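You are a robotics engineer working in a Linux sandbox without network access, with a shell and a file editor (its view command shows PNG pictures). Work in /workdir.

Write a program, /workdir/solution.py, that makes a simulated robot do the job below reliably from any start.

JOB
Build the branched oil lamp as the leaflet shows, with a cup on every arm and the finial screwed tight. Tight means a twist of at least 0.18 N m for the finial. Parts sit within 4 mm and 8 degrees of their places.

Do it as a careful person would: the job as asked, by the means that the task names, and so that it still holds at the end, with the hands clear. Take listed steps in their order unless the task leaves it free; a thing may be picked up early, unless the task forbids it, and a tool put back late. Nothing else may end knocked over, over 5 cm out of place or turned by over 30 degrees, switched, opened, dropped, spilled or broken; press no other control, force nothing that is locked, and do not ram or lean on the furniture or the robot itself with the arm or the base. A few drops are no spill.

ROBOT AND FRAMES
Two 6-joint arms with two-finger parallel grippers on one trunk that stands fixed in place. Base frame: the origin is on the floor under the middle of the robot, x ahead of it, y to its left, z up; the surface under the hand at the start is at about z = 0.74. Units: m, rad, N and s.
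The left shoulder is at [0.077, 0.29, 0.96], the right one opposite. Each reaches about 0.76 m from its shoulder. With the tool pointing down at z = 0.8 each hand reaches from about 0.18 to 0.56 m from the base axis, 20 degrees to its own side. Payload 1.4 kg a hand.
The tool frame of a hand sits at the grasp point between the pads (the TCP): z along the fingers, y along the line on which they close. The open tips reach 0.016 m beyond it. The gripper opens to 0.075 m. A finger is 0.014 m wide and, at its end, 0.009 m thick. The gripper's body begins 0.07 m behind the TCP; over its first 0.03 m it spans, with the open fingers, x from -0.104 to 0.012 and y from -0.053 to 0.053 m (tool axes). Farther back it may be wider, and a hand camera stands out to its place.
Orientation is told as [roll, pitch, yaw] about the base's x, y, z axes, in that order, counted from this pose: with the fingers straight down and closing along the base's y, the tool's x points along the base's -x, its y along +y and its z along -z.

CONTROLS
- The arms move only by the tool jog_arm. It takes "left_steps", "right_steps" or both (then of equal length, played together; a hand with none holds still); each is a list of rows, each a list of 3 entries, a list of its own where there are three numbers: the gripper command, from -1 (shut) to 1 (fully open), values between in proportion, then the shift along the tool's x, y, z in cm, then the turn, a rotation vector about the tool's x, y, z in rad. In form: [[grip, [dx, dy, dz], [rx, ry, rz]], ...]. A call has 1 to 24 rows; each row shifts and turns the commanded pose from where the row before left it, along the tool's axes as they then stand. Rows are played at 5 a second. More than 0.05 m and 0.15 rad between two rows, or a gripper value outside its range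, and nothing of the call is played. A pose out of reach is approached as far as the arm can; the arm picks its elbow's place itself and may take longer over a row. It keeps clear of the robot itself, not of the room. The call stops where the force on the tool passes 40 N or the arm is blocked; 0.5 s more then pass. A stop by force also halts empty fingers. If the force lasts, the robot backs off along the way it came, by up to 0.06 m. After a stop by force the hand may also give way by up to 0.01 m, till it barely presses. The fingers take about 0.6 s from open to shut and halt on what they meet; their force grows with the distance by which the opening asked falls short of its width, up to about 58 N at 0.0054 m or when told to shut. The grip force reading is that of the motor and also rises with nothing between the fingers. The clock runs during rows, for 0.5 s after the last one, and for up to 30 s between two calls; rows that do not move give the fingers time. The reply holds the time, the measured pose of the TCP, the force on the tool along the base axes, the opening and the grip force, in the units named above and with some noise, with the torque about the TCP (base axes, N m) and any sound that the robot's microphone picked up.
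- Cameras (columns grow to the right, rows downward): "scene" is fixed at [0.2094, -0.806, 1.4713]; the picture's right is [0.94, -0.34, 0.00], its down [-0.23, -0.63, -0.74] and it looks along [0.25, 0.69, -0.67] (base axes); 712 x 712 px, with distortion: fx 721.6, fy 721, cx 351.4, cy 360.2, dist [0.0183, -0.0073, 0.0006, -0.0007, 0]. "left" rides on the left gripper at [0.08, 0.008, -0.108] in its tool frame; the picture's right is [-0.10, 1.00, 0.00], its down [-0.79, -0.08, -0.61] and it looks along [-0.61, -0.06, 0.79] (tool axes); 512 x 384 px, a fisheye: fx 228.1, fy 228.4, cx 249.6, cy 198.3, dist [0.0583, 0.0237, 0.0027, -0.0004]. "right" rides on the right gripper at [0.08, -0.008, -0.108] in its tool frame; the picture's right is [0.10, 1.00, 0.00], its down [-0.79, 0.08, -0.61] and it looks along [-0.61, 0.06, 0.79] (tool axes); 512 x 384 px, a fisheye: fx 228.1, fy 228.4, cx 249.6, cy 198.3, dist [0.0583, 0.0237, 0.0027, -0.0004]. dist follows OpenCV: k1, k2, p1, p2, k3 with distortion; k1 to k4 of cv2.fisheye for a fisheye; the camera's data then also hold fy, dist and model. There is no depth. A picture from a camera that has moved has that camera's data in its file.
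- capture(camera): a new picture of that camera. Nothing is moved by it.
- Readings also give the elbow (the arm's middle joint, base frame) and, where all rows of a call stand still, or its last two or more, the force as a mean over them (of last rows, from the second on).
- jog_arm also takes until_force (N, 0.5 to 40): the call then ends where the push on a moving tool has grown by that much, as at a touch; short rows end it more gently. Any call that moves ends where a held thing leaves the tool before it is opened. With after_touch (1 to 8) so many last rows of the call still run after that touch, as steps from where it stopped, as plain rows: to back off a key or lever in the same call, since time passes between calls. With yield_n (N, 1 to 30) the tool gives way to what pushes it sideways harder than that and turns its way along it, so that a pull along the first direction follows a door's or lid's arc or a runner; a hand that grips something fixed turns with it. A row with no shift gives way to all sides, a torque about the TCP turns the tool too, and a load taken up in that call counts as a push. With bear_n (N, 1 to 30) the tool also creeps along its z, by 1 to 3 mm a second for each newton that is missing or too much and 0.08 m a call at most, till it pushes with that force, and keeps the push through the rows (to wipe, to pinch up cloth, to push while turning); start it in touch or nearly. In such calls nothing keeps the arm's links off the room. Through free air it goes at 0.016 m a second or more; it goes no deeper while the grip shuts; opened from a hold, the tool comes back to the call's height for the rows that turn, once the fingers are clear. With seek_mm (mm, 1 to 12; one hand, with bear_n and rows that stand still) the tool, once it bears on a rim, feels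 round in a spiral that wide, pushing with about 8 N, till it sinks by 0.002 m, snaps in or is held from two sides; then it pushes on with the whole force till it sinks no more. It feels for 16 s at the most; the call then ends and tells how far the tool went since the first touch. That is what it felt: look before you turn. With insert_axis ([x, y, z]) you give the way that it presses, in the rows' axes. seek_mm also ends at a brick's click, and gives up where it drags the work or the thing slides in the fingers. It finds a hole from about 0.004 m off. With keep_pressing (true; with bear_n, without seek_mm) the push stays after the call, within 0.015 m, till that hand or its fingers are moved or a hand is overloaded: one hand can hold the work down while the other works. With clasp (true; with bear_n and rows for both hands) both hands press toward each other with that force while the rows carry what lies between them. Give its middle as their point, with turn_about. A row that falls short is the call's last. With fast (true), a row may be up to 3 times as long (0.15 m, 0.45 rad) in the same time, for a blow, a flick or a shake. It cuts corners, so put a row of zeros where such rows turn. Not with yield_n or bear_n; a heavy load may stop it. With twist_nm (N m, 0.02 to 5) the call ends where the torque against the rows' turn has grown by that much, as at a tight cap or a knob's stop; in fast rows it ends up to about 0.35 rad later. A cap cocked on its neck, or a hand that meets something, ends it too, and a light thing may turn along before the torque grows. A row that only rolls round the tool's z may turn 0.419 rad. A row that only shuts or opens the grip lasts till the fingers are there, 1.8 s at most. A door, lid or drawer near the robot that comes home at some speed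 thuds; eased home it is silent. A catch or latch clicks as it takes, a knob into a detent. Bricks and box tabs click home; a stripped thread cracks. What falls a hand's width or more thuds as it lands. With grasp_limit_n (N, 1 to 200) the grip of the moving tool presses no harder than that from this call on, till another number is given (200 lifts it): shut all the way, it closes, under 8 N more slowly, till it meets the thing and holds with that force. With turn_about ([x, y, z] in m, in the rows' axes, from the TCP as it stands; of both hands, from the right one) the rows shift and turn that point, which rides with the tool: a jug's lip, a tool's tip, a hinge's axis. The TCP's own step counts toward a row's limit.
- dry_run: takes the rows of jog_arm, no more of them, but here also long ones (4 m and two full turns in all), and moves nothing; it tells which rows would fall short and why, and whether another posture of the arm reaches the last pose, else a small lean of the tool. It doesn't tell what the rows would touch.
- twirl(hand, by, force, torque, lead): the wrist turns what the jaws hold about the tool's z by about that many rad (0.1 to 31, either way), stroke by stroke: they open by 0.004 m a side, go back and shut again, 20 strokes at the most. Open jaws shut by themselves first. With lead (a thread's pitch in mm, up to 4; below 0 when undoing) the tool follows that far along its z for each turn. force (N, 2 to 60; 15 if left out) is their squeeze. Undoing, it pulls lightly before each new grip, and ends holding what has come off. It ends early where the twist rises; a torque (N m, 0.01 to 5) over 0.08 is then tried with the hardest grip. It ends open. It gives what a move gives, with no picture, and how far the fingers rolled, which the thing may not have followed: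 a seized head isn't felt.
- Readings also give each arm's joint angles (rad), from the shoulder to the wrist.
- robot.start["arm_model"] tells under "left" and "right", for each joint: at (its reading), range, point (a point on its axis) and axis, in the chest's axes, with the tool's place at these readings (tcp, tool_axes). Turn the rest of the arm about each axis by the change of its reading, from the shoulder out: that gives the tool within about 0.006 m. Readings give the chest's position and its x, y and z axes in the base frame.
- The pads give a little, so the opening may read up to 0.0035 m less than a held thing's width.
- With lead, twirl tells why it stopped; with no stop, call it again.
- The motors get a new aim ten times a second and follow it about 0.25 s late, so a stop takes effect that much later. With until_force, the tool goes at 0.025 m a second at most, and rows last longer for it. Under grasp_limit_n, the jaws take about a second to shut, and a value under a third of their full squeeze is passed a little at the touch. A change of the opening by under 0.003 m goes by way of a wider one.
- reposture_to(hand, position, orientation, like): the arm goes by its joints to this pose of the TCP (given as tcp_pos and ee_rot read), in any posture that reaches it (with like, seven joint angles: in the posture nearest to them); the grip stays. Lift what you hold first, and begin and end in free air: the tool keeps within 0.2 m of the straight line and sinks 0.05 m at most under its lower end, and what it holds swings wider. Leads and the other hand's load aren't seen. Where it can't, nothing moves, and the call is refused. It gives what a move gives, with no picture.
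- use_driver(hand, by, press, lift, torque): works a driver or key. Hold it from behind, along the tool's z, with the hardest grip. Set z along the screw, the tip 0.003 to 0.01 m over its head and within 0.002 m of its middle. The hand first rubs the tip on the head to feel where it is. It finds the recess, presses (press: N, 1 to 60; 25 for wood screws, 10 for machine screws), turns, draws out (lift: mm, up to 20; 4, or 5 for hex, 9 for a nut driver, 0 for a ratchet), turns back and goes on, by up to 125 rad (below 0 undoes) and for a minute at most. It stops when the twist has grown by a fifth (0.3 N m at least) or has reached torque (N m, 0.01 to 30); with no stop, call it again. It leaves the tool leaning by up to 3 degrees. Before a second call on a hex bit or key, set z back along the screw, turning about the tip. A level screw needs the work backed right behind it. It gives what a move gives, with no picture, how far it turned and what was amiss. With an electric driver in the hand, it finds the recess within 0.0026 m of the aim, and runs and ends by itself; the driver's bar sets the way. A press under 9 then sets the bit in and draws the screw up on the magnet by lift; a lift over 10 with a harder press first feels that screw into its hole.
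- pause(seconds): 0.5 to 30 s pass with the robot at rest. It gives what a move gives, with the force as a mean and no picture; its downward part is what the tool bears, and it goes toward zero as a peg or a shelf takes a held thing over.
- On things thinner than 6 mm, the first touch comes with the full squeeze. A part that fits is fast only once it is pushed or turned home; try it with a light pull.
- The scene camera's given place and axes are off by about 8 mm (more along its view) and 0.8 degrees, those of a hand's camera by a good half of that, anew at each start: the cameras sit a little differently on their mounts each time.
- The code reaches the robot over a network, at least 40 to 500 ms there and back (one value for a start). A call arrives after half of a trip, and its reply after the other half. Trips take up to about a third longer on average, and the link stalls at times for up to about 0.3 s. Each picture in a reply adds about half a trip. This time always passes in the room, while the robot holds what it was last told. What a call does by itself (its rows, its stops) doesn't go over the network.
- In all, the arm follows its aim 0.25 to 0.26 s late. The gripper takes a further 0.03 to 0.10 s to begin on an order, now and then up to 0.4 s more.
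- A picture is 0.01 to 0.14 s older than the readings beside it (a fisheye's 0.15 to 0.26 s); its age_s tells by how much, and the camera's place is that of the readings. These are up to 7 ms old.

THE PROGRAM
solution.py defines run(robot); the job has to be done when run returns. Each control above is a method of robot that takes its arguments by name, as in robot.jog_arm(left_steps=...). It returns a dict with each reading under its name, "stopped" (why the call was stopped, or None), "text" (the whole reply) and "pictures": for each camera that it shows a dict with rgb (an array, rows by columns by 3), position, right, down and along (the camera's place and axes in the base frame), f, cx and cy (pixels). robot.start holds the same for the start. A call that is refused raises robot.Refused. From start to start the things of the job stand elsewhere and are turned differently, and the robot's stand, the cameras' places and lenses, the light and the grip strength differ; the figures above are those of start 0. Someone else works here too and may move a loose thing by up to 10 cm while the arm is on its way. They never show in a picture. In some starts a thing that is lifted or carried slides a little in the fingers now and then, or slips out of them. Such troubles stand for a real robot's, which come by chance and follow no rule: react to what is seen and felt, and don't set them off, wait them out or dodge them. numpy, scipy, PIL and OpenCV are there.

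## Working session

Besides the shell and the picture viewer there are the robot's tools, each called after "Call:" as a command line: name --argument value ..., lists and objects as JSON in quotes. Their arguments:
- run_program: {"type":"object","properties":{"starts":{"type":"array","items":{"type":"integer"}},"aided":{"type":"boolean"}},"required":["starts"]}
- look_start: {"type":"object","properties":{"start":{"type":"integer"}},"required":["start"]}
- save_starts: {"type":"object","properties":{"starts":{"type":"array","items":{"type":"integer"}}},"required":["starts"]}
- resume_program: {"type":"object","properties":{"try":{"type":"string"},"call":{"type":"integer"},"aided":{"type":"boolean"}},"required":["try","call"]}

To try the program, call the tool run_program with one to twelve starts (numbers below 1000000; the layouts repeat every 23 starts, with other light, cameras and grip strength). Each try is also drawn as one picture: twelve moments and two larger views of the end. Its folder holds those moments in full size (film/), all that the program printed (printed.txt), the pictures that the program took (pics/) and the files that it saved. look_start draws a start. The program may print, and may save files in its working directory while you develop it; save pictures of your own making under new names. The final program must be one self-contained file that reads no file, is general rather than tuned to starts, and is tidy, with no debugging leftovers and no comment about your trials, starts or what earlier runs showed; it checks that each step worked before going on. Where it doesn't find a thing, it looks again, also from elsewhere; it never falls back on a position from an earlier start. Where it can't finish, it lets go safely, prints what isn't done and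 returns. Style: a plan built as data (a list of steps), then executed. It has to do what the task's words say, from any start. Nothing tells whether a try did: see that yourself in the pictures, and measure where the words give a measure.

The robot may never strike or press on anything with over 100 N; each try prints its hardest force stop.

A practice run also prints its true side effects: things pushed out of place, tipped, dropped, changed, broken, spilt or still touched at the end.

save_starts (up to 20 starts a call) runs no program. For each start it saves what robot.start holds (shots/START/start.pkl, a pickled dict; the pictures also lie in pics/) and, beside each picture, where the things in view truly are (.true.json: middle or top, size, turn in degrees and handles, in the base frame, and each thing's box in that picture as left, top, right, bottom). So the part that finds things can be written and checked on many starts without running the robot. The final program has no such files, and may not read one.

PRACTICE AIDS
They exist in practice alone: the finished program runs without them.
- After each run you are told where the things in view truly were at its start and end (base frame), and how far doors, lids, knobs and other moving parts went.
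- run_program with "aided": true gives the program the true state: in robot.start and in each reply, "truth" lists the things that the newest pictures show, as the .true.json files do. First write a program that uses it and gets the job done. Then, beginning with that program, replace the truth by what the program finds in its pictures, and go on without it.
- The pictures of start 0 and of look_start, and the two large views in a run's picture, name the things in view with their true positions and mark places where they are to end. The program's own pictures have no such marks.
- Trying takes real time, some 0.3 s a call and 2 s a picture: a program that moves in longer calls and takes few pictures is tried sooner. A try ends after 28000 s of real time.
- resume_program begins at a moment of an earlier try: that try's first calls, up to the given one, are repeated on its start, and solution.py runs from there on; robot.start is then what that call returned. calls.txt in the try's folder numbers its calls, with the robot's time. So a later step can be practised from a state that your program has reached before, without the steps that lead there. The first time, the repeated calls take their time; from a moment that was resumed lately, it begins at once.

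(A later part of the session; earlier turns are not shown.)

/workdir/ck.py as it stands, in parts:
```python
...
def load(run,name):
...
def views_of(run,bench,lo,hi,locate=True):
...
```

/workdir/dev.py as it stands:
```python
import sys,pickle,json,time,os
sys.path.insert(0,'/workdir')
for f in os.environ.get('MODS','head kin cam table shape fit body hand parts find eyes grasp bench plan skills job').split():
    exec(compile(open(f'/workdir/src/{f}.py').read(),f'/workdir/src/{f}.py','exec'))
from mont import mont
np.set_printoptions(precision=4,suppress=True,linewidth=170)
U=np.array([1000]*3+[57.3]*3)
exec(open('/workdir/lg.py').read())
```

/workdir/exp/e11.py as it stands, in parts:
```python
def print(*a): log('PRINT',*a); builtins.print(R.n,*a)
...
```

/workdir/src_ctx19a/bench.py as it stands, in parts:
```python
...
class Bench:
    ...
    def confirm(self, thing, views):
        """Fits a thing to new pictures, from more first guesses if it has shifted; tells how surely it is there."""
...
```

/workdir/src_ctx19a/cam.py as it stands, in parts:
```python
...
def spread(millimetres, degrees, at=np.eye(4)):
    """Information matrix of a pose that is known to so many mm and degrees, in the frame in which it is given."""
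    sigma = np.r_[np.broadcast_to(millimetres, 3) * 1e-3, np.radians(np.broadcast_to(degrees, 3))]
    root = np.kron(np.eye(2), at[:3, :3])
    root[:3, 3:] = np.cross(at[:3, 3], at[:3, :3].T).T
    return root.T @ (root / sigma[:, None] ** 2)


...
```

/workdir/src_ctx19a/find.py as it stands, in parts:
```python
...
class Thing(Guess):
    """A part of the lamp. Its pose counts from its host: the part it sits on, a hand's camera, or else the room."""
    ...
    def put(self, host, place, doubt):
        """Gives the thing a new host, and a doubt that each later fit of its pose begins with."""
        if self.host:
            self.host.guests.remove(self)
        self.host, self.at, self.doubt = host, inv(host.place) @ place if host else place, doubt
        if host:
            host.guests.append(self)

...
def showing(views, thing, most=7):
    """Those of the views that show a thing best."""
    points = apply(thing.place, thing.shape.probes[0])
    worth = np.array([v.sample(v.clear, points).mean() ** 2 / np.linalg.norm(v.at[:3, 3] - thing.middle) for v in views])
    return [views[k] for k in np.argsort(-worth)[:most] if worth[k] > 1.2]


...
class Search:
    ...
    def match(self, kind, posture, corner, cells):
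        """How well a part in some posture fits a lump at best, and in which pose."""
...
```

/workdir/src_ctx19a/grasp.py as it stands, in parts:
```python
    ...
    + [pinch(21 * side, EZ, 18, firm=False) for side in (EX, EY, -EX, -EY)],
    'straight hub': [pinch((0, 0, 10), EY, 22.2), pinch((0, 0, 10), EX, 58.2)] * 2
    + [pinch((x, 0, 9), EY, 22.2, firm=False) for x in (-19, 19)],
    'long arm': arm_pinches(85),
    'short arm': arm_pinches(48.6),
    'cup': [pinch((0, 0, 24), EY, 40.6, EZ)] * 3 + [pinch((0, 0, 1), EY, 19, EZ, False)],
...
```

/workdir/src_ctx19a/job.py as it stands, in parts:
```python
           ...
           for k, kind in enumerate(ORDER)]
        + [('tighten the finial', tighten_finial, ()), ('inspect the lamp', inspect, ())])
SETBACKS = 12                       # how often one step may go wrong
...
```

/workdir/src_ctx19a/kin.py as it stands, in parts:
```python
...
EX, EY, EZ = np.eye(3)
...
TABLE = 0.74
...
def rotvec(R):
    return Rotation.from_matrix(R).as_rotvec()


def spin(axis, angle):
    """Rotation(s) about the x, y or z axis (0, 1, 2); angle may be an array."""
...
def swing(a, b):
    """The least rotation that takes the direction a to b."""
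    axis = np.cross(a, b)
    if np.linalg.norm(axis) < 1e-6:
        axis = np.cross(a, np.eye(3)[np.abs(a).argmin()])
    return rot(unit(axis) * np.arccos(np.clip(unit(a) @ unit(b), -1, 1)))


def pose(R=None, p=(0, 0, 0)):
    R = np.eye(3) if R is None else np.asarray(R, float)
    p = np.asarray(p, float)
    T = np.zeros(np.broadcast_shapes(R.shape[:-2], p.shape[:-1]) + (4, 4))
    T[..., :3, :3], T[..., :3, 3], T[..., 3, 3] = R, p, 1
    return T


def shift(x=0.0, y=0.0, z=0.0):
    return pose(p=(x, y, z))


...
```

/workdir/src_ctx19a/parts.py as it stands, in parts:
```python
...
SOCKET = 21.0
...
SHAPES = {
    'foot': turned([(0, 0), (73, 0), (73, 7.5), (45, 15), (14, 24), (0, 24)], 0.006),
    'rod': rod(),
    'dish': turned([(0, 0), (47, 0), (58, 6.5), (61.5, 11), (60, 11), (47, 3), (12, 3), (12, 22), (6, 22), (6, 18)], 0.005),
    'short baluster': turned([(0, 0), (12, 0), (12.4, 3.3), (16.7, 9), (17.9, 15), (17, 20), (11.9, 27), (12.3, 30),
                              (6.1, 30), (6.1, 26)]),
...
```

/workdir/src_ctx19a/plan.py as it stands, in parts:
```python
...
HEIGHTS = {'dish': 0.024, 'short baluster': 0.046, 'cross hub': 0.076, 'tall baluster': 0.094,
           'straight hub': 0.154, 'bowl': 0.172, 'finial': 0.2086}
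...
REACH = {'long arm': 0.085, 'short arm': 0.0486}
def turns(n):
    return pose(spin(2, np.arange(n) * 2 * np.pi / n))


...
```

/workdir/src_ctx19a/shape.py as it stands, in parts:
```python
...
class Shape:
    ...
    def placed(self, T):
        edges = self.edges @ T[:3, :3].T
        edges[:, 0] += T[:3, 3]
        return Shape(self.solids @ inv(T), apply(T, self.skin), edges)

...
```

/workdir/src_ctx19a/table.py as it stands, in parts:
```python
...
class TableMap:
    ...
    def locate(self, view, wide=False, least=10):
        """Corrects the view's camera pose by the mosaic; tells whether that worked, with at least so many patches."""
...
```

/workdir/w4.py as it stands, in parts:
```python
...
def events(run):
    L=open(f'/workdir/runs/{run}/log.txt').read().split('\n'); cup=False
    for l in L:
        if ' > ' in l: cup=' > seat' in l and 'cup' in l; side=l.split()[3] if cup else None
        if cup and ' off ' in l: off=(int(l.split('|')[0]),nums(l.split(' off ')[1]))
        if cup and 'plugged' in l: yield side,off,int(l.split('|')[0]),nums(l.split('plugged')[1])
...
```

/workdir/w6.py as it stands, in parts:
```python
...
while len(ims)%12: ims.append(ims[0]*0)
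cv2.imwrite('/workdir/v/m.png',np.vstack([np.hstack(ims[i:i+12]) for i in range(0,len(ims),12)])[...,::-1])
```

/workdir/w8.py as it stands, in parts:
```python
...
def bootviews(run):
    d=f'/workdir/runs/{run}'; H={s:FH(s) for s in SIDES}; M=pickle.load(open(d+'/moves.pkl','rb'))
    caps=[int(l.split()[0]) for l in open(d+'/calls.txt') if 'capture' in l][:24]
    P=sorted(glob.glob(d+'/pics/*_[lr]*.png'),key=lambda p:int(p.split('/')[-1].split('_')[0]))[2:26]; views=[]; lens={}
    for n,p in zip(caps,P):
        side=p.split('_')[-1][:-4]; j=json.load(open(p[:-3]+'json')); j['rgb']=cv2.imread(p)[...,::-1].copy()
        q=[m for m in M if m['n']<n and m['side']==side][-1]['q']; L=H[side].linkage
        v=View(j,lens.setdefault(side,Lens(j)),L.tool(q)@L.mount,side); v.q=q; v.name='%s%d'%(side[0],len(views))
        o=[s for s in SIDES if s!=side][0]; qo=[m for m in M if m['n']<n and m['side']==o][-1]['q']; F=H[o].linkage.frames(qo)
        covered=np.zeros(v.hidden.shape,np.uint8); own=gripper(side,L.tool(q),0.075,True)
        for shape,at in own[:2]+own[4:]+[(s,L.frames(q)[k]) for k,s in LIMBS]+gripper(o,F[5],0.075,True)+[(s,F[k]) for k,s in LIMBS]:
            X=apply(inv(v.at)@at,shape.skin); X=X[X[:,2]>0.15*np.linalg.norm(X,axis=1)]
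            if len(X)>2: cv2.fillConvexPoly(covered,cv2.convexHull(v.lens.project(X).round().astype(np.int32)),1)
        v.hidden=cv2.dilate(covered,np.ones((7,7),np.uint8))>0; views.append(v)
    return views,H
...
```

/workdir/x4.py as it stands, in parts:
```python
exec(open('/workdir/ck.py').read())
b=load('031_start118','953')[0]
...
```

View /workdir/runs/032_start139/film.png

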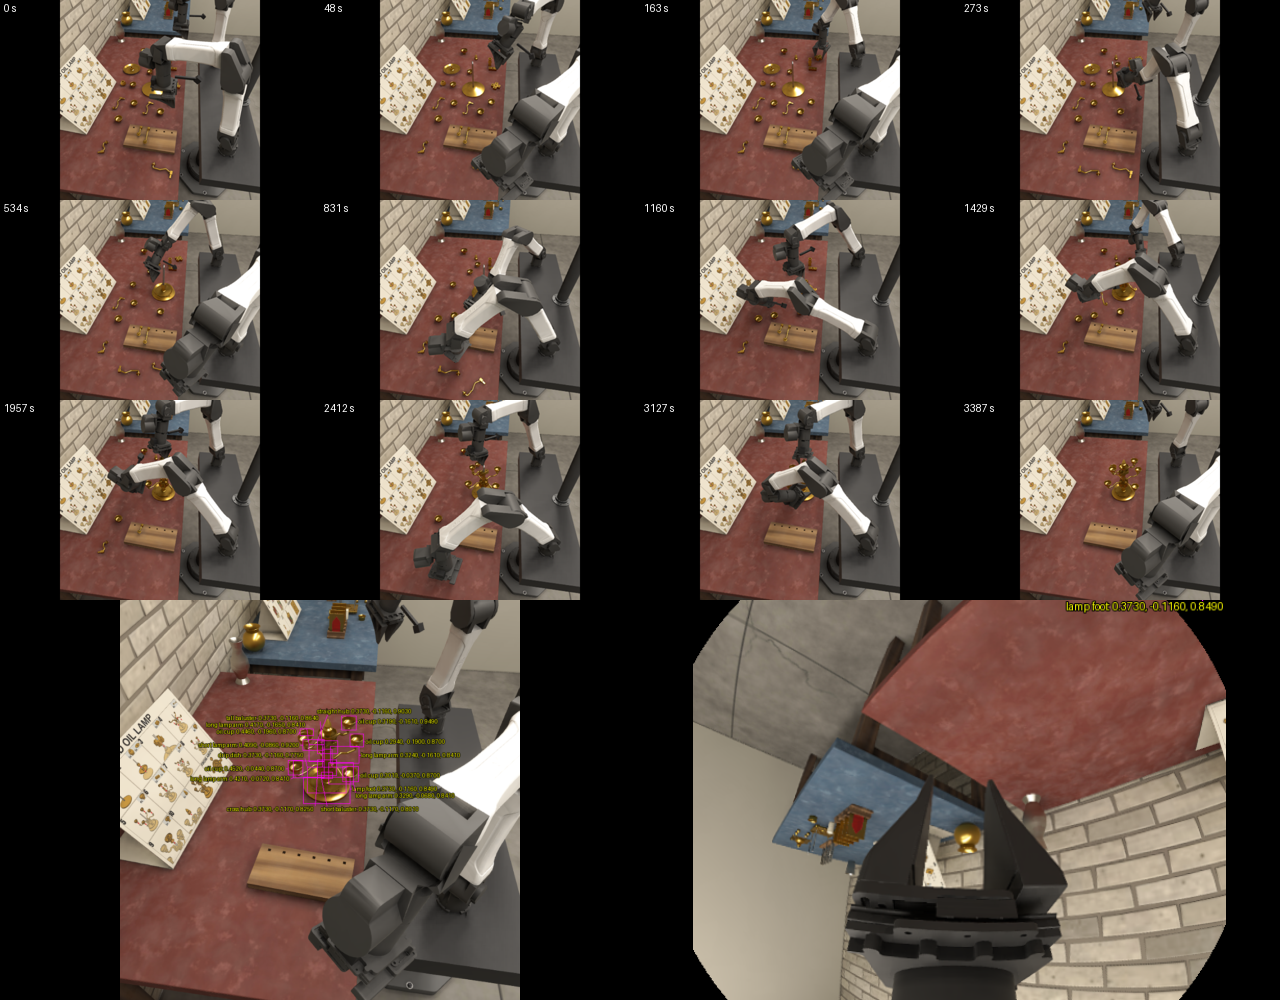

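```bash
cd /workdir; cat > endv.py <<'E'
import sys,glob,cv2,numpy as np
rows=[]
for d in sorted(glob.glob(f'/workdir/runs/{sys.argv[1]}_start*')):
    P=sorted(glob.glob(d+'/pics/*_[lr]*.png'),key=lambda p:int(p.split('/')[-1].split('_')[0]))
    F=sorted(glob.glob(d+'/film/*.png'))[-1]; f=cv2.imread(F)
    print(d[-8:],len(P),P[-1].split('/')[-1],f.shape)
    im=cv2.imread(P[-2]); cv2.putText(im,d.split('start')[-1],(5,25),0,0.9,(255,255,255),2); rows.append(im)
while len(rows)%3: rows.append(rows[0]*0)
cv2.imwrite('/workdir/v/m.png',np.vstack([np.hstack(rows[i:i+3]) for i in range(0,len(rows),3)]))
E
python3 endv.py 032
```

```text
start138 356 1380_right.png (400, 640, 3)
start139 401 1433_right.png (400, 640, 3)
start140 375 1391_right.png (400, 640, 3)
start141 407 1526_right.png (400, 640, 3)
start142 350 1274_right.png (400, 640, 3)
start143 365 1316_right.png (400, 640, 3)
start144 340 1290_right.png (400, 640, 3)
start145 326 1194_right.png (400, 640, 3)
```

View /workdir/v/m.png

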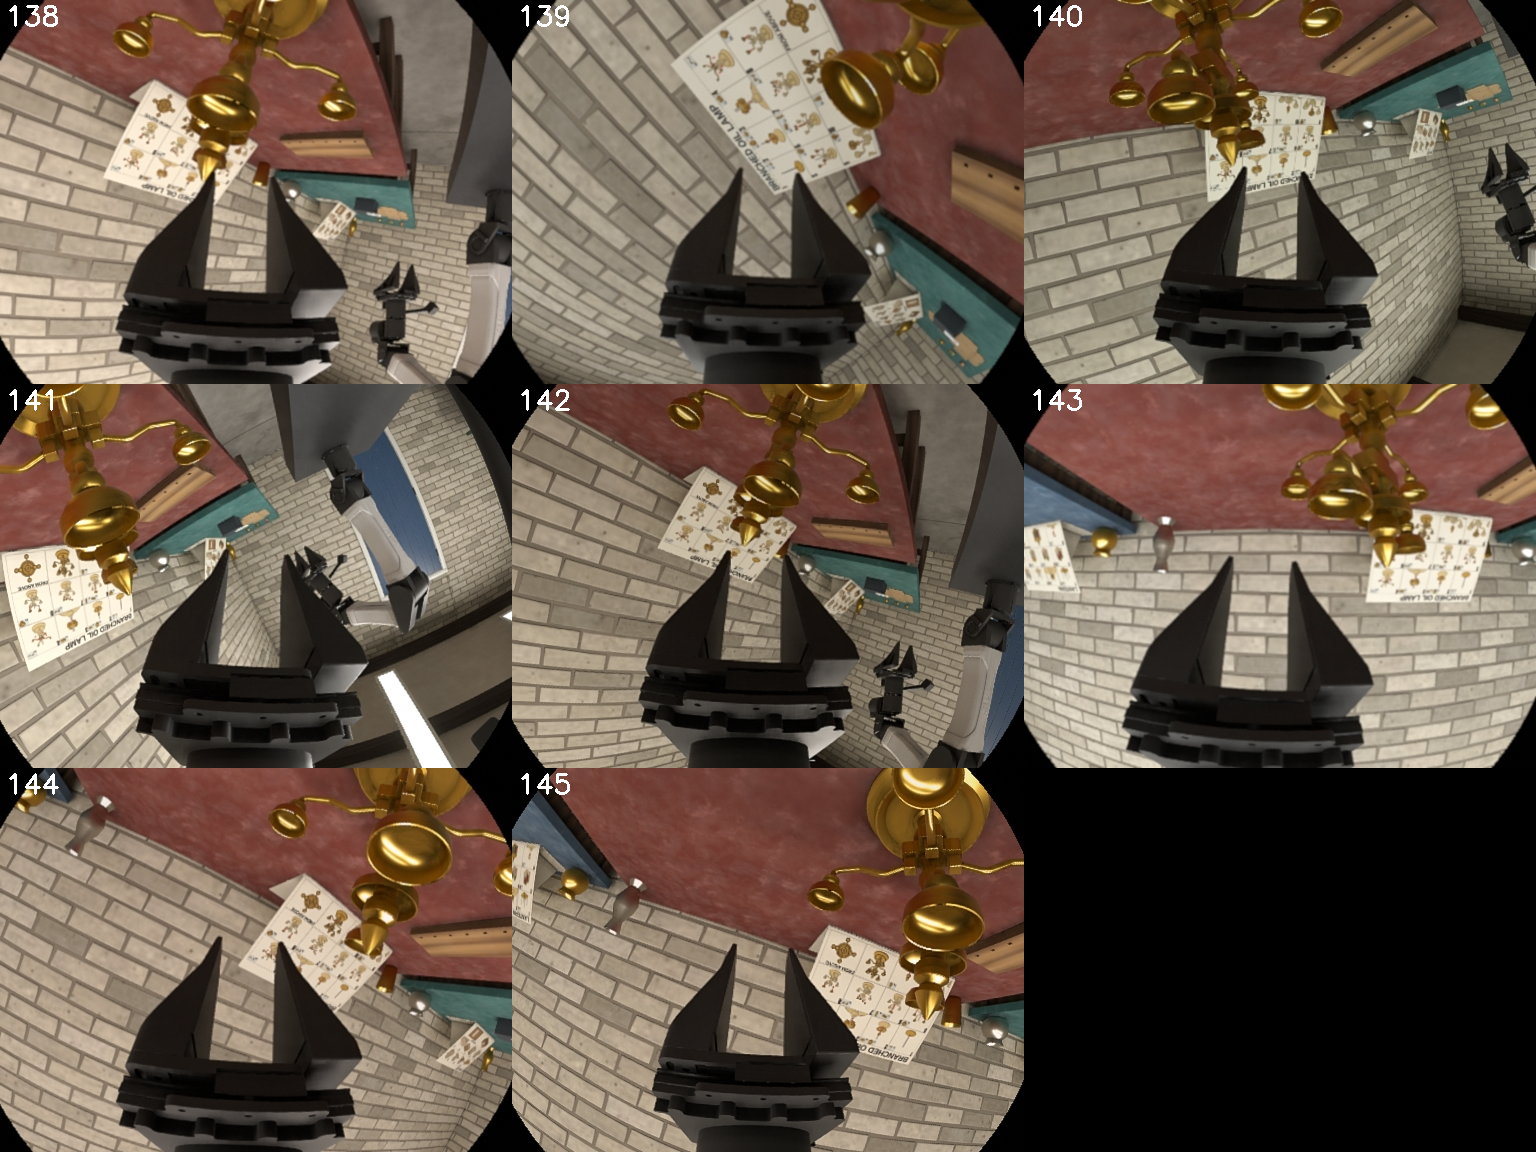

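```bash
cd /workdir; python3 - <<'E'
import cv2,glob,numpy as np
ims=[]
for d in sorted(glob.glob('runs/032_start*')):
    f=cv2.imread(sorted(glob.glob(d+'/film/*.png'))[-1]); ims.append(f)
print(ims[0].shape)
cv2.imwrite('v/m.png',np.vstack([np.hstack([cv2.resize(i[60:260,270:450],None,fx=2,fy=2,interpolation=cv2.INTER_CUBIC) for i in ims[k:k+4]]) for k in (0,4)]))
f=cv2.imread('runs/032_start139/film.png'); print(f.shape)
cv2.imwrite('v/m2.png',cv2.resize(f[690:830,230:420],None,fx=6,fy=6,interpolation=cv2.INTER_CUBIC))
E
```

```text
(400, 640, 3)
(1000, 1280, 3)
```

View /workdir/v/m.png

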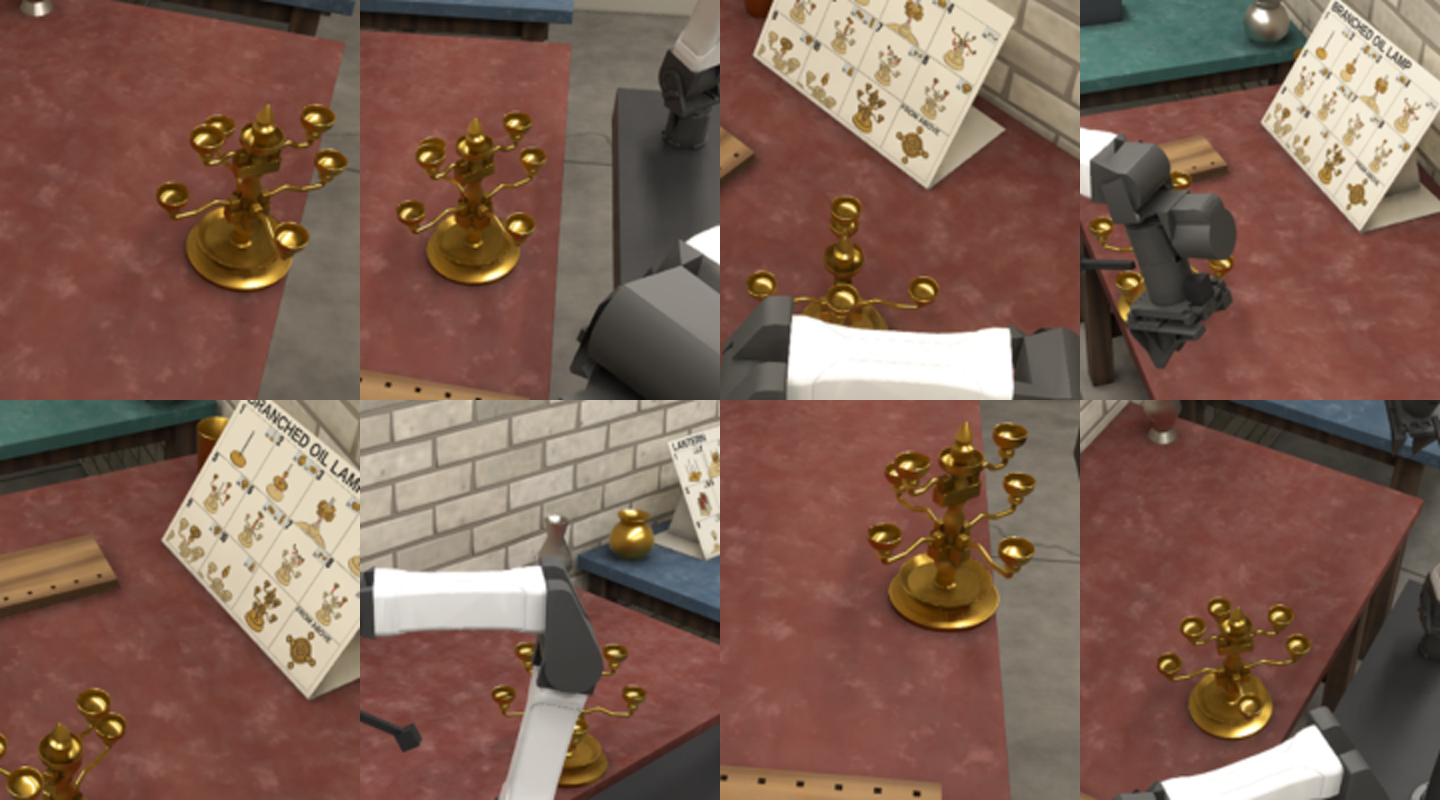

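View /workdir/v/m2.png

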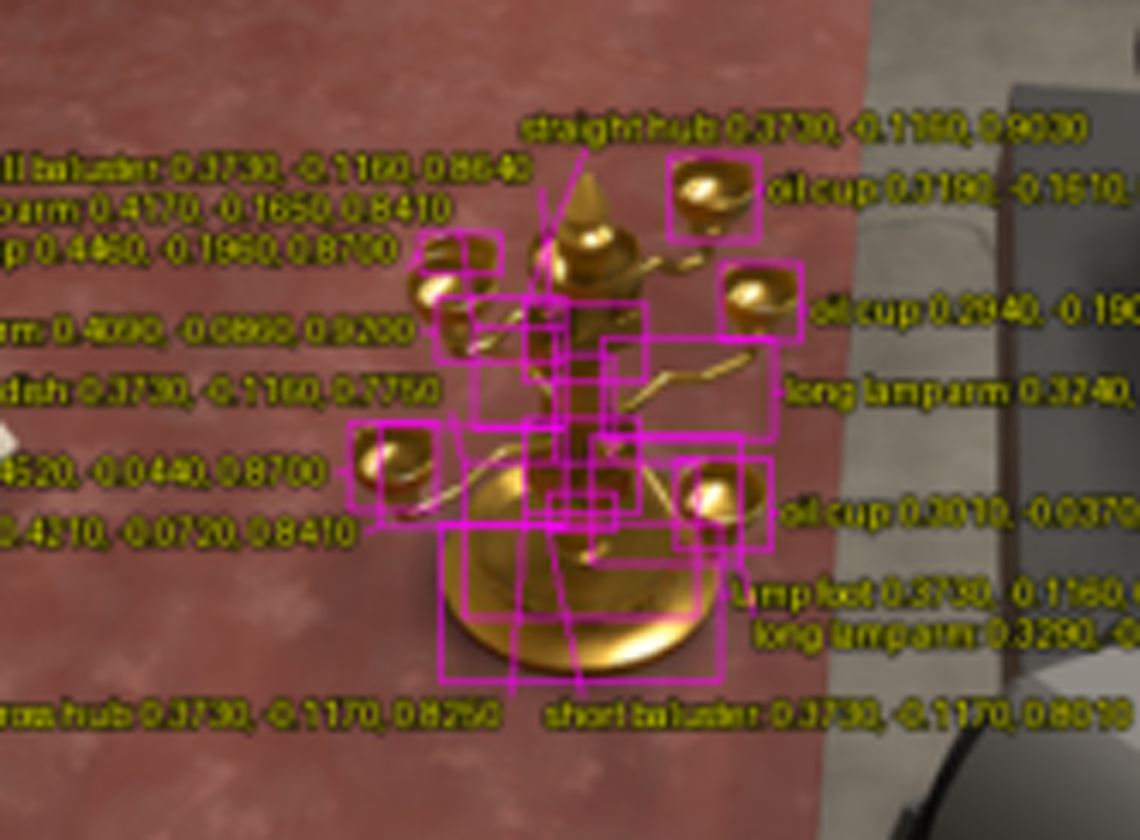

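```bash
cd /workdir; cat exp/dbg.py; grep -a "rss" runs/032_start1*/log.txt | awk '{print $1,$NF}' | sed 's/:[0-9|]*//' | sort -k1,1 -k2,2n | awk '{a[$1]=$2} END{for(k in a)print k,a[k]}'
```

```text
import pickle, time, io, os, sys, traceback, builtins
np.set_printoptions(precision=2,suppress=True,linewidth=170)
U=np.array([1000]*3+[57.3]*3)
class Counting:
    def __init__(s,robot,n=0): s._r,s.n,s.start,s.Refused,s.last=robot,n,robot.start,robot.Refused,robot.start; s.wait=0; s.t=0
    def __getattr__(s,name):
        f=getattr(s._r,name)
        def call(**k):
            t=time.time(); s.n+=1; s.last=f(**k); s.wait+=time.time()-t; s.t=s.last.get('t',s.t)
            if s.last.get('stopped'): log('   STOP',name,s.last['stopped'][:70])
            elif 'out of reach' in s.last.get('text',''): log('   SHORT',[l[:200] for l in s.last['text'].split('\n') if 'out of reach' in l])
            snd=[l[:150] for l in s.last.get('text','').split('\n') if 'sound' in l or 'heard' in l or 'microphone' in l]
            if snd: log('   SOUND',snd)
            return s.last
        return call
R=None; LOGF=open('log.txt','w'); T0=time.time()
def log(*a): builtins.print('%d|%.0f'%(R.n,R.t),*a,file=LOGF,flush=True)
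def statics():
    d={('shape',k):v for k,v in SHAPES.items()}; d['robot',]=R
    d.update({('class',k):v for k,v in globals().items() if isinstance(v,type) and v.__module__==Thing.__module__})
    return d
def checkpoint(name,obj):
    ids={id(v):k for k,v in statics().items()}
    class P(pickle.Pickler):
        def persistent_id(s,o): return ids.get(id(o))
    for h in obj[0].hands:
        h.reply=None
        if h.view:
            for k in ('clear','shades','brass','evidence'): h.view.__dict__.pop(k,None)
        h.lens.__dict__.pop('grid',None)
    import gzip
    with gzip.open(f'ck_{name}.pkl','wb',1) as f: P(f).dump((R.n,obj))
    log('checkpoint',name,'real %.0f wait %.0f cpu %.0f'%(time.time()-T0,R.wait,time.process_time()))
def restore(path):
    d=statics()
    class Un(pickle.Unpickler):
        def persistent_load(s,k): return d[k]
    import gzip
    R.n,obj=Un(gzip.open(path,'rb')).load()
    for h in obj[0].hands:
        pass
    return obj
def overlay(s,px=256,half=None):
    T=s.relative(); c=apply(T,s.shape.middle); half=half or min(max(s.shape.radius*1.2,0.03),0.07)
    if s.shape is SHAPES['rod']: c,half=apply(T,np.array([0,0,0.19])),0.04
    if s.focus is not None: c,half=apply(T,s.focus),0.035
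    z=unit(c); y=unit(EY-z*(z@EY)); x=np.cross(y,z)
    u,w=np.meshgrid(*[np.linspace(-half,half,px)]*2)
    im=cv2.remap(s.view.rgb,s.view.lens.project(c+u[...,None]*x+w[...,None]*y).astype(np.float32),None,cv2.INTER_CUBIC)
    if s.count:
        d=apply(T,s.shape.edges[s.index,0]); d=d*(np.linalg.norm(c)/(d@z))[:,None]
        for a,b in ((np.c_[d@x,d@y]+half)*(px-1)/2/half).round().astype(int):
            if 0<=a<px and 0<=b<px: im[b,a]=(0,255,0)
    return im
def snap(seen,tag=''):
    ims=[overlay(s) for S in seen.values() for s in S if s.count]
    if ims:
        im=np.hstack(ims[:6]).copy(); cv2.putText(im,f'{R.n} {tag}',(3,14),0,0.45,(0,255,255),1); os.makedirs('ov',exist_ok=True); cv2.imwrite(f'ov/{R.n:04d}{tag}.jpg',im[...,::-1])
_refit=Bench.refit
def refit(self,things,views,*a,**k):
    before={t:t.place for t in things}; seen=_refit(self,things,views,*a,**k)
    log('  fit',' | '.join('%s %s l=%.2f s=%s'%(t.kind,(np.r_[t.middle-apply(before[t],t.shape.middle),rotvec(t.place[:3,:3]@before[t][:3,:3].T)]*U).round(1),likeness(S),','.join('%.2f/%d'%(s.support,s.count) for s in S)) for t,S in seen.items()),'loc',[int(v.marks is not None) for v in views])
    snap(seen); return seen
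Bench.refit=refit
def tool_pose(pitch=0,yaw=0,p=(0,0,0),roll=0):
    return pose(spin(2,np.radians(yaw))@spin(1,-np.radians(pitch))@spin(0,np.radians(roll))@DOWN,p)
def said(r): return [l for l in r['text'].split('\n') if not l.startswith(('left_','right_','chest','truth','t:'))]
MOVES=[]
_play=Hand.play
def play(self,aims,rest=0,**o):
    q0,c0=self.q,inverse(self.side,self.command)[0]; r=_play(self,aims,rest,**o)
    MOVES.append(dict(n=R.n,side=self.side,c0=c0,q0=q0,c=inverse(self.side,self.command)[0],q=self.q,rows=len(aims),rest=rest,o=o,stop=r,load=self.load and self.load.kind,F=self.force))
    if 'bear_n' in o: log('   bear',said(self.reply))
    return r
Hand.play=play
_settle=Hand.settle; _glide=Hand.glide; SET=[]
def settle(self,tool,*a,**k):
    SET[:]=[0]
    try: _settle(self,tool,*a,**k)
    finally: log('   settle',*SET[1:]); SET[:]=[]
def glide(self,tool,*a,**k):
    r=_glide(self,tool,*a,**k); e=((self.tool[:3,3]-tool[:3,3])*1e3).round(1)
    if SET: SET.append(e)
    else: log('   glide',e,'F',self.force.round(0),'w %.1f'%(self.width*1e3))
    return r
Hand.settle,Hand.glide=settle,glide
VIEWS=[]; _look=Eyes.glance
def look(self,hand,*a):
    v=_look(self,hand,*a); model=hand.linkage.tool(hand.q)@hand.linkage.mount
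    v.n=R.n; VIEWS.append(dict(n=R.n,side=hand.side,q=hand.q,load=hand.load and hand.load.kind,model=model,at=v.at,info=v.information,loc=v.marks is not None and len(v.marks[0])))
    os.makedirs('views',exist_ok=True); cv2.imwrite(f'views/{R.n:04d}.png',np.dstack([v.rgb[...,::-1],255-v.hidden.astype(np.uint8)]))
    return v
Eyes.glance=look
def run(robot):
    global R
    R=Counting(robot)
    try: main(R)
    except Exception: log(traceback.format_exc()); builtins.print('EXC',traceback.format_exc()[-300:])
    pickle.dump(MOVES,open('moves.pkl','wb')); pickle.dump(VIEWS,open('views.pkl','wb'))
    log('end real %.0f wait %.0f cpu %.0f'%(time.time()-T0,R.wait,time.process_time()))
runs/032_start145/log.txt 401
runs/032_start144/log.txt 344
runs/032_start143/log.txt 562
runs/032_start142/log.txt 419
runs/032_start141/log.txt 402
runs/032_start140/log.txt 405
runs/032_start139/log.txt 371
runs/032_start138/log.txt 424
```

```bash
cd /workdir; for s in 138 139 142 144; do echo "== $s"; grep -a "felt" runs/032_start$s/log.txt | cut -c1-150;  grep -a -A40 "== mount cross hub" runs/032_start$s/log.txt | grep -a "off\|end \|sits\|wiggled\|tap" | head -n 8 | cut -c1-120; done
```

```text
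== 138
114|280   felt [1.32 1.82 1.57] [11.1 10.6 11.2] 39.5 [-0.08 -0.06 -0.07]
280|694   off [ 4.04 -0.   24.69 -0.47 -1.57  0.6 ]
288|719   off [0.77 0.91 2.39 0.7  0.17 0.14]
292|735   tap [0. 0.] [ 0.77  0.67 -0.09]
293|737   tap [-0.52  0.47] [-0.49 -0.67 -7.49]
304|762   end [-2.57  0.58  1.42  0.02  0.59  0.1 ]
309|767   sits [0.03 0.04 0.1  0.17 0.04 0.06]
== 139
248|577   off [ 2.75 -0.29 27.9  -0.75 -1.76 -0.11]
253|587   off [-1.2  -0.06  2.47  0.06  0.07 -0.2 ]
255|593   tap [0. 0.] [ 0.64  0.83 -6.14]
259|604   wiggled 5.347721620561726
264|616   end [-1.95  1.04  1.52  0.53  0.43 -0.07]
269|620   sits [-0.12 -0.05 -0.07  0.19 -0.04  1.67]
361|868   off [-0.69 -2.52 25.76 -0.03 -1.13  0.66]
367|882   off [-0.68 -0.21  2.7   0.3  -0.29  0.44]
== 142
237|528   off [ 1.67 -1.57 24.24  0.44 -0.13 -0.16]
243|542   off [ 0.02 -0.82  3.51  0.15 -0.43 -0.34]
247|556   tap [0. 0.] [-0.57 -0.01 -7.46]
258|579   end [-2.4   0.51 -0.03  0.21  0.23 -0.08]
263|583   sits [ 0.01 -0.03 -0.92  0.18  0.01  0.13]
== 144
113|273   felt [-0.26  0.25 -0.01] [10.9 10.3 11. ] 37.5 [-0.32 -0.22 -0.23]
258|633   off [-1.91  2.96 22.73  2.98 -0.11  0.26]
265|651   off [ 0.59 -0.33  2.89 -1.02 -0.12  0.08]
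267|658   tap [0. 0.] [-0.38 -0.61 -5.15]
278|683   end [ 0.19 -2.08  1.16 -0.51 -0.06  0.44]
283|687   sits [ 0.06  0.07 -0.1  -0.03 -0.12  0.96]
```

```bash
cd /workdir; export OMP_NUM_THREADS=1; cat > x5.py <<'E'
exec(open('/workdir/ck.py').read())
import re
log=lambda *a:None
TR={138:(0.362,-0.112,-53,-54,-145),139:(0.373,-0.116,-134,-138,-140),140:(0.359,-0.109,-136,42,-139),141:(0.361,-0.102,138,-44,-134),142:(0.357,-0.102,-48,38,38),143:(0.366,-0.11,-131,-132,-135),144:(0.36,-0.113,-51,40,-144),145:(0.348,-0.108,-49,129,-141)}
def rigid(hub,arm,n,arms,cups):
    s=SHAPES[hub]
    for T in turns(n)@shift(x=SOCKET/1000,z=0.018):
        if arms: s=s+SHAPES[arm].placed(T)
        if cups: s=s+SHAPES['cup'].placed(T@shift(x=REACH[arm],z=0.0245))
    return s
wrap=lambda a:(a+45)%90-45
for st in map(int,sys.argv[1:]):
    run=f'032_start{st}'; b=load(run,'boot')[0]; L=open(f'/workdir/runs/{run}/log.txt',errors='ignore').read().split('\n')
    steps={}
    for l in L:
        m=re.match(r'(\d+)\|\d+ == (.*)',l)
        if m: steps.setdefault(m[2],int(m[1]))
    x,y,fy,cy,sy=TR[st]; B=b.clutter.base
    print(st,'true rel: cross %d straight %d'%(wrap(cy-fy),wrap(sy-fy)),'base yaw %.1f'%np.degrees(rotvec(B[:3,:3])[2]))
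    for hub,arm,n,yaw,arms,cups,lo,hi in [('cross hub','long arm',4,cy,0,0,steps['mount long arm 1 of 4']-3,steps['mount long arm 2 of 4']),('cross hub','long arm',4,cy,1,0,steps['mount cup 1 of 6']-3,steps['mount cup 2 of 6']),
            ('cross hub','long arm',4,cy,1,1,steps['mount tall baluster 1 of 1']-3,steps['mount short arm 1 of 2']),('cross hub','long arm',4,cy,1,1,steps['mount bowl 1 of 1']-3,steps['mount finial 1 of 1']),('cross hub','long arm',4,cy,1,1,steps['inspect the lamp']-3,9999),
            ('straight hub','short arm',2,sy,0,0,steps['mount short arm 1 of 2']-3,steps['mount short arm 2 of 2']),('straight hub','short arm',2,sy,1,0,steps['mount cup 5 of 6']-3,steps['mount cup 6 of 6']),('straight hub','short arm',2,sy,1,1,steps['mount bowl 1 of 1']-3,steps['mount finial 1 of 1']),('straight hub','short arm',2,sy,1,1,steps['inspect the lamp']-3,9999)]:
        at=B@pose(spin(2,np.radians(yaw)),np.array([x,y,0.74+HEIGHTS[hub]])); at=pose(swing(at[:3,2],EZ)@at[:3,:3],np.r_[at[:2,3],TABLE+HEIGHTS[hub]]); at0=at
        t=Thing(hub,at); t.shape=rigid(hub,arm,n,arms,cups); t.put(None,at,spread((3,3,0.5),(0.5,0.5,3)))
        vs=[v for v in views_of(run,b,lo,hi,False) if np.linalg.norm(v.at[:3,3]-at[:3,3])<0.27]
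        for v in vs: b.eyes.map.locate(v); v.roam=12
        vs=showing(vs,t,5); b.things=[t]
        if not vs: print('   none'); continue
        c=b.confirm(t,vs)
        print('   %s arms %d cups %d calls %d-%d views %d conf %.2f yaw - true end %.1f  dxy %s'%(hub,arms,cups,lo,hi,len(vs),c,np.degrees(rotvec(t.at[:3,:3]@at0[:3,:3].T)[2]),((t.at-at0)[:2,3]*1e3).round(1)),flush=True)
E
(timeout 550 python3 x5.py 138 139 140 141 > /tmp/a.txt 2>&1 & timeout 550 python3 x5.py 142 143 144 145 > /tmp/b.txt 2>&1; wait); cat /tmp/a.txt /tmp/b.txt | cut -c1-200
```

```text
138 true rel: cross -1 straight -2 base yaw -0.1
   cross hub arms 0 cups 0 calls 306-360 views 5 conf 0.60 yaw - true end 0.7  dxy [-1.9  1.1]
   cross hub arms 1 cups 0 calls 618-656 views 5 conf 0.74 yaw - true end 1.9  dxy [-2.6  1.4]
   cross hub arms 1 cups 1 calls 764-845 views 5 conf 0.58 yaw - true end 2.0  dxy [-2.3  1.4]
   cross hub arms 1 cups 1 calls 1088-1128 views 3 conf 0.57 yaw - true end 1.6  dxy [-1.6  0.6]
   cross hub arms 1 cups 1 calls 1296-9999 views 2 conf 0.66 yaw - true end -0.0  dxy [-2.4  2.4]
   straight hub arms 0 cups 0 calls 842-940 views 5 conf 0.93 yaw - true end 2.2  dxy [-0.4  1.6]
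   straight hub arms 1 cups 0 calls 1015-1056 views 5 conf 0.69 yaw - true end 2.3  dxy [-0.8  1.4]
   straight hub arms 1 cups 1 calls 1088-1128 views 5 conf 0.62 yaw - true end 3.6  dxy [-0.1  0.9]
   straight hub arms 1 cups 1 calls 1296-9999 views 5 conf 0.61 yaw - true end 0.2  dxy [-1.3  0.8]
139 true rel: cross -4 straight -6 base yaw 0.2
   cross hub arms 0 cups 0 calls 266-379 views 5 conf 0.87 yaw - true end 2.2  dxy [-13.   -3.5]
   cross hub arms 1 cups 0 calls 619-653 views 5 conf 0.55 yaw - true end 1.5  dxy [-13.  -0.]
   cross hub arms 1 cups 1 calls 761-837 views 5 conf 0.67 yaw - true end 3.8  dxy [-12.2  -2. ]
   cross hub arms 1 cups 1 calls 1127-1166 views 2 conf 0.58 yaw - true end 3.5  dxy [-11.9  -1.4]
   cross hub arms 1 cups 1 calls 1336-9999 views 2 conf 0.00 yaw - true end 0.0  dxy [0. 0.]
   straight hub arms 0 cups 0 calls 834-908 views 5 conf 0.82 yaw - true end 4.2  dxy [-10.6  -1.6]
   straight hub arms 1 cups 0 calls 1047-1095 views 5 conf 0.65 yaw - true end 7.2  dxy [-8.6 -1.2]
   straight hub arms 1 cups 1 calls 1127-1166 views 5 conf 0.58 yaw - true end 4.7  dxy [-9.2 -1.2]
   straight hub arms 1 cups 1 calls 1336-9999 views 5 conf 0.00 yaw - true end 0.0  dxy [0. 0.]
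140 true rel: cross -2 straight -3 base yaw -0.2
   cross hub arms 0 cups 0 calls 206-297 views 5 conf 0.71 yaw - true end 1.5  dxy [-2.  -5.5]
   cross hub arms 1 cups 0 calls 564-616 views 5 conf 0.76 yaw - true end 1.9  dxy [-2.2 -4.1]
   cross hub arms 1 cups 1 calls 729-817 views 5 conf 0.74 yaw - true end 1.2  dxy [-1.7 -4.8]
   cross hub arms 1 cups 1 calls 1088-1124 views 2 conf 0.69 yaw - true end 1.3  dxy [-1.8 -4. ]
   none
   straight hub arms 0 cups 0 calls 814-932 views 5 conf 0.80 yaw - true end 3.1  dxy [-0.2 -4.2]
   straight hub arms 1 cups 0 calls 1019-1056 views 5 conf 0.63 yaw - true end 3.2  dxy [-0.4 -5.4]
   straight hub arms 1 cups 1 calls 1088-1124 views 5 conf 0.60 yaw - true end 3.1  dxy [ 0.4 -4.4]
   straight hub arms 1 cups 1 calls 1307-9999 views 5 conf 0.00 yaw - true end 0.0  dxy [0. 0.]
141 true rel: cross -2 straight -2 base yaw -0.3
   cross hub arms 0 cups 0 calls 308-369 views 5 conf 0.00 yaw - true end 0.0  dxy [0. 0.]
   cross hub arms 1 cups 0 calls 664-725 views 5 conf 0.58 yaw - true end 3.0  dxy [  8.1 -11. ]
   cross hub arms 1 cups 1 calls 828-914 views 5 conf 0.00 yaw - true end 0.0  dxy [0. 0.]
   none
   cross hub arms 1 cups 1 calls 1441-9999 views 1 conf 0.60 yaw - true end -1.6  dxy [ 8.7 -8.4]
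   straight hub arms 0 cups 0 calls 911-1025 views 5 conf 0.73 yaw - true end 0.7  dxy [  8.8 -10.4]
   straight hub arms 1 cups 0 calls 1162-1201 views 5 conf 0.73 yaw - true end 0.5  dxy [  9.4 -11.9]
   straight hub arms 1 cups 1 calls 1239-1280 views 5 conf 0.63 yaw - true end 0.4  dxy [  8.9 -10.8]
   straight hub arms 1 cups 1 calls 1441-9999 views 5 conf 0.00 yaw - true end 0.0  dxy [0. 0.]
142 true rel: cross -4 straight -4 base yaw -0.2
   cross hub arms 0 cups 0 calls 260-313 views 5 conf 0.67 yaw - true end 4.4  dxy [ 7.  -4.8]
   cross hub arms 1 cups 0 calls 554-593 views 5 conf 0.74 yaw - true end 3.1  dxy [ 7.  -4.2]
   cross hub arms 1 cups 1 calls 701-777 views 5 conf 0.66 yaw - true end 1.2  dxy [ 6.7 -4.5]
   cross hub arms 1 cups 1 calls 993-1031 views 3 conf 0.00 yaw - true end 0.0  dxy [0. 0.]
   cross hub arms 1 cups 1 calls 1192-9999 views 2 conf 0.63 yaw - true end -0.5  dxy [ 6.6 -3.5]
   straight hub arms 0 cups 0 calls 774-850 views 5 conf 0.94 yaw - true end 4.2  dxy [ 8.2 -4.8]
   straight hub arms 1 cups 0 calls 924-962 views 5 conf 0.56 yaw - true end 2.4  dxy [ 7.2 -4.3]
   straight hub arms 1 cups 1 calls 993-1031 views 5 conf 0.64 yaw - true end 3.2  dxy [ 7.7 -5.1]
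   straight hub arms 1 cups 1 calls 1192-9999 views 5 conf 0.64 yaw - true end -0.9  dxy [ 7.3 -3.6]
143 true rel: cross -1 straight -4 base yaw -0.1
   cross hub arms 0 cups 0 calls 258-314 views 5 conf 0.65 yaw - true end 1.1  dxy [-2.4  1.1]
   cross hub arms 1 cups 0 calls 622-662 views 5 conf 0.69 yaw - true end 2.1  dxy [-2.4  1.9]
   cross hub arms 1 cups 1 calls 764-842 views 5 conf 0.67 yaw - true end 1.6  dxy [-2.5  2.2]
   none
   cross hub arms 1 cups 1 calls 1235-9999 views 1 conf 0.54 yaw - true end -0.6  dxy [-2.   1.5]
   straight hub arms 0 cups 0 calls 839-897 views 5 conf 0.93 yaw - true end 3.8  dxy [-1.1  2.9]
   straight hub arms 1 cups 0 calls 967-1006 views 5 conf 0.69 yaw - true end 5.3  dxy [-1.5  3.2]
   straight hub arms 1 cups 1 calls 1040-1076 views 5 conf 0.00 yaw - true end 0.0  dxy [0. 0.]
   straight hub arms 1 cups 1 calls 1235-9999 views 5 conf 0.00 yaw - true end 0.0  dxy [0. 0.]
144 true rel: cross 1 straight -3 base yaw -0.2
   cross hub arms 0 cups 0 calls 280-339 views 5 conf 0.67 yaw - true end 0.5  dxy [0.1 1.5]
   cross hub arms 1 cups 0 calls 544-584 views 5 conf 0.87 yaw - true end 0.6  dxy [-0.5  0.9]
   cross hub arms 1 cups 1 calls 693-773 views 5 conf 0.73 yaw - true end 1.2  dxy [-0.4  2. ]
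   cross hub arms 1 cups 1 calls 1011-1047 views 2 conf 0.67 yaw - true end 1.4  dxy [0.4 1.8]
   none
   straight hub arms 0 cups 0 calls 770-869 views 5 conf 0.91 yaw - true end 3.3  dxy [1.6 1. ]
   straight hub arms 1 cups 0 calls 938-981 views 5 conf 0.65 yaw - true end 2.0  dxy [1.1 0.8]
   straight hub arms 1 cups 1 calls 1011-1047 views 5 conf 0.64 yaw - true end 2.8  dxy [0.9 0.8]
   straight hub arms 1 cups 1 calls 1208-9999 views 5 conf 0.66 yaw - true end -0.4  dxy [0.8 1.6]
145 true rel: cross -2 straight -2 base yaw 0.3
   cross hub arms 0 cups 0 calls 217-278 views 5 conf 0.76 yaw - true end 2.6  dxy [ 4.2 -4.1]
   cross hub arms 1 cups 0 calls 458-507 views 5 conf 0.75 yaw - true end 2.2  dxy [ 4.3 -3.9]
   cross hub arms 1 cups 1 calls 606-682 views 5 conf 0.63 yaw - true end 1.5  dxy [ 3.4 -4. ]
   cross hub arms 1 cups 1 calls 919-956 views 2 conf 0.58 yaw - true end 0.9  dxy [ 2.9 -3.4]
   cross hub arms 1 cups 1 calls 1114-9999 views 2 conf 0.67 yaw - true end 0.4  dxy [ 4. -4.]
   straight hub arms 0 cups 0 calls 679-756 views 5 conf 0.93 yaw - true end 2.7  dxy [ 5.  -3.3]
   straight hub arms 1 cups 0 calls 832-886 views 5 conf 0.75 yaw - true end 1.5  dxy [ 5.  -2.8]
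   straight hub arms 1 cups 1 calls 919-956 views 5 conf 0.65 yaw - true end 2.9  dxy [ 4.7 -4. ]
   straight hub arms 1 cups 1 calls 1114-9999 views 5 conf 0.00 yaw - true end 0.0  dxy [0. 0.]
```

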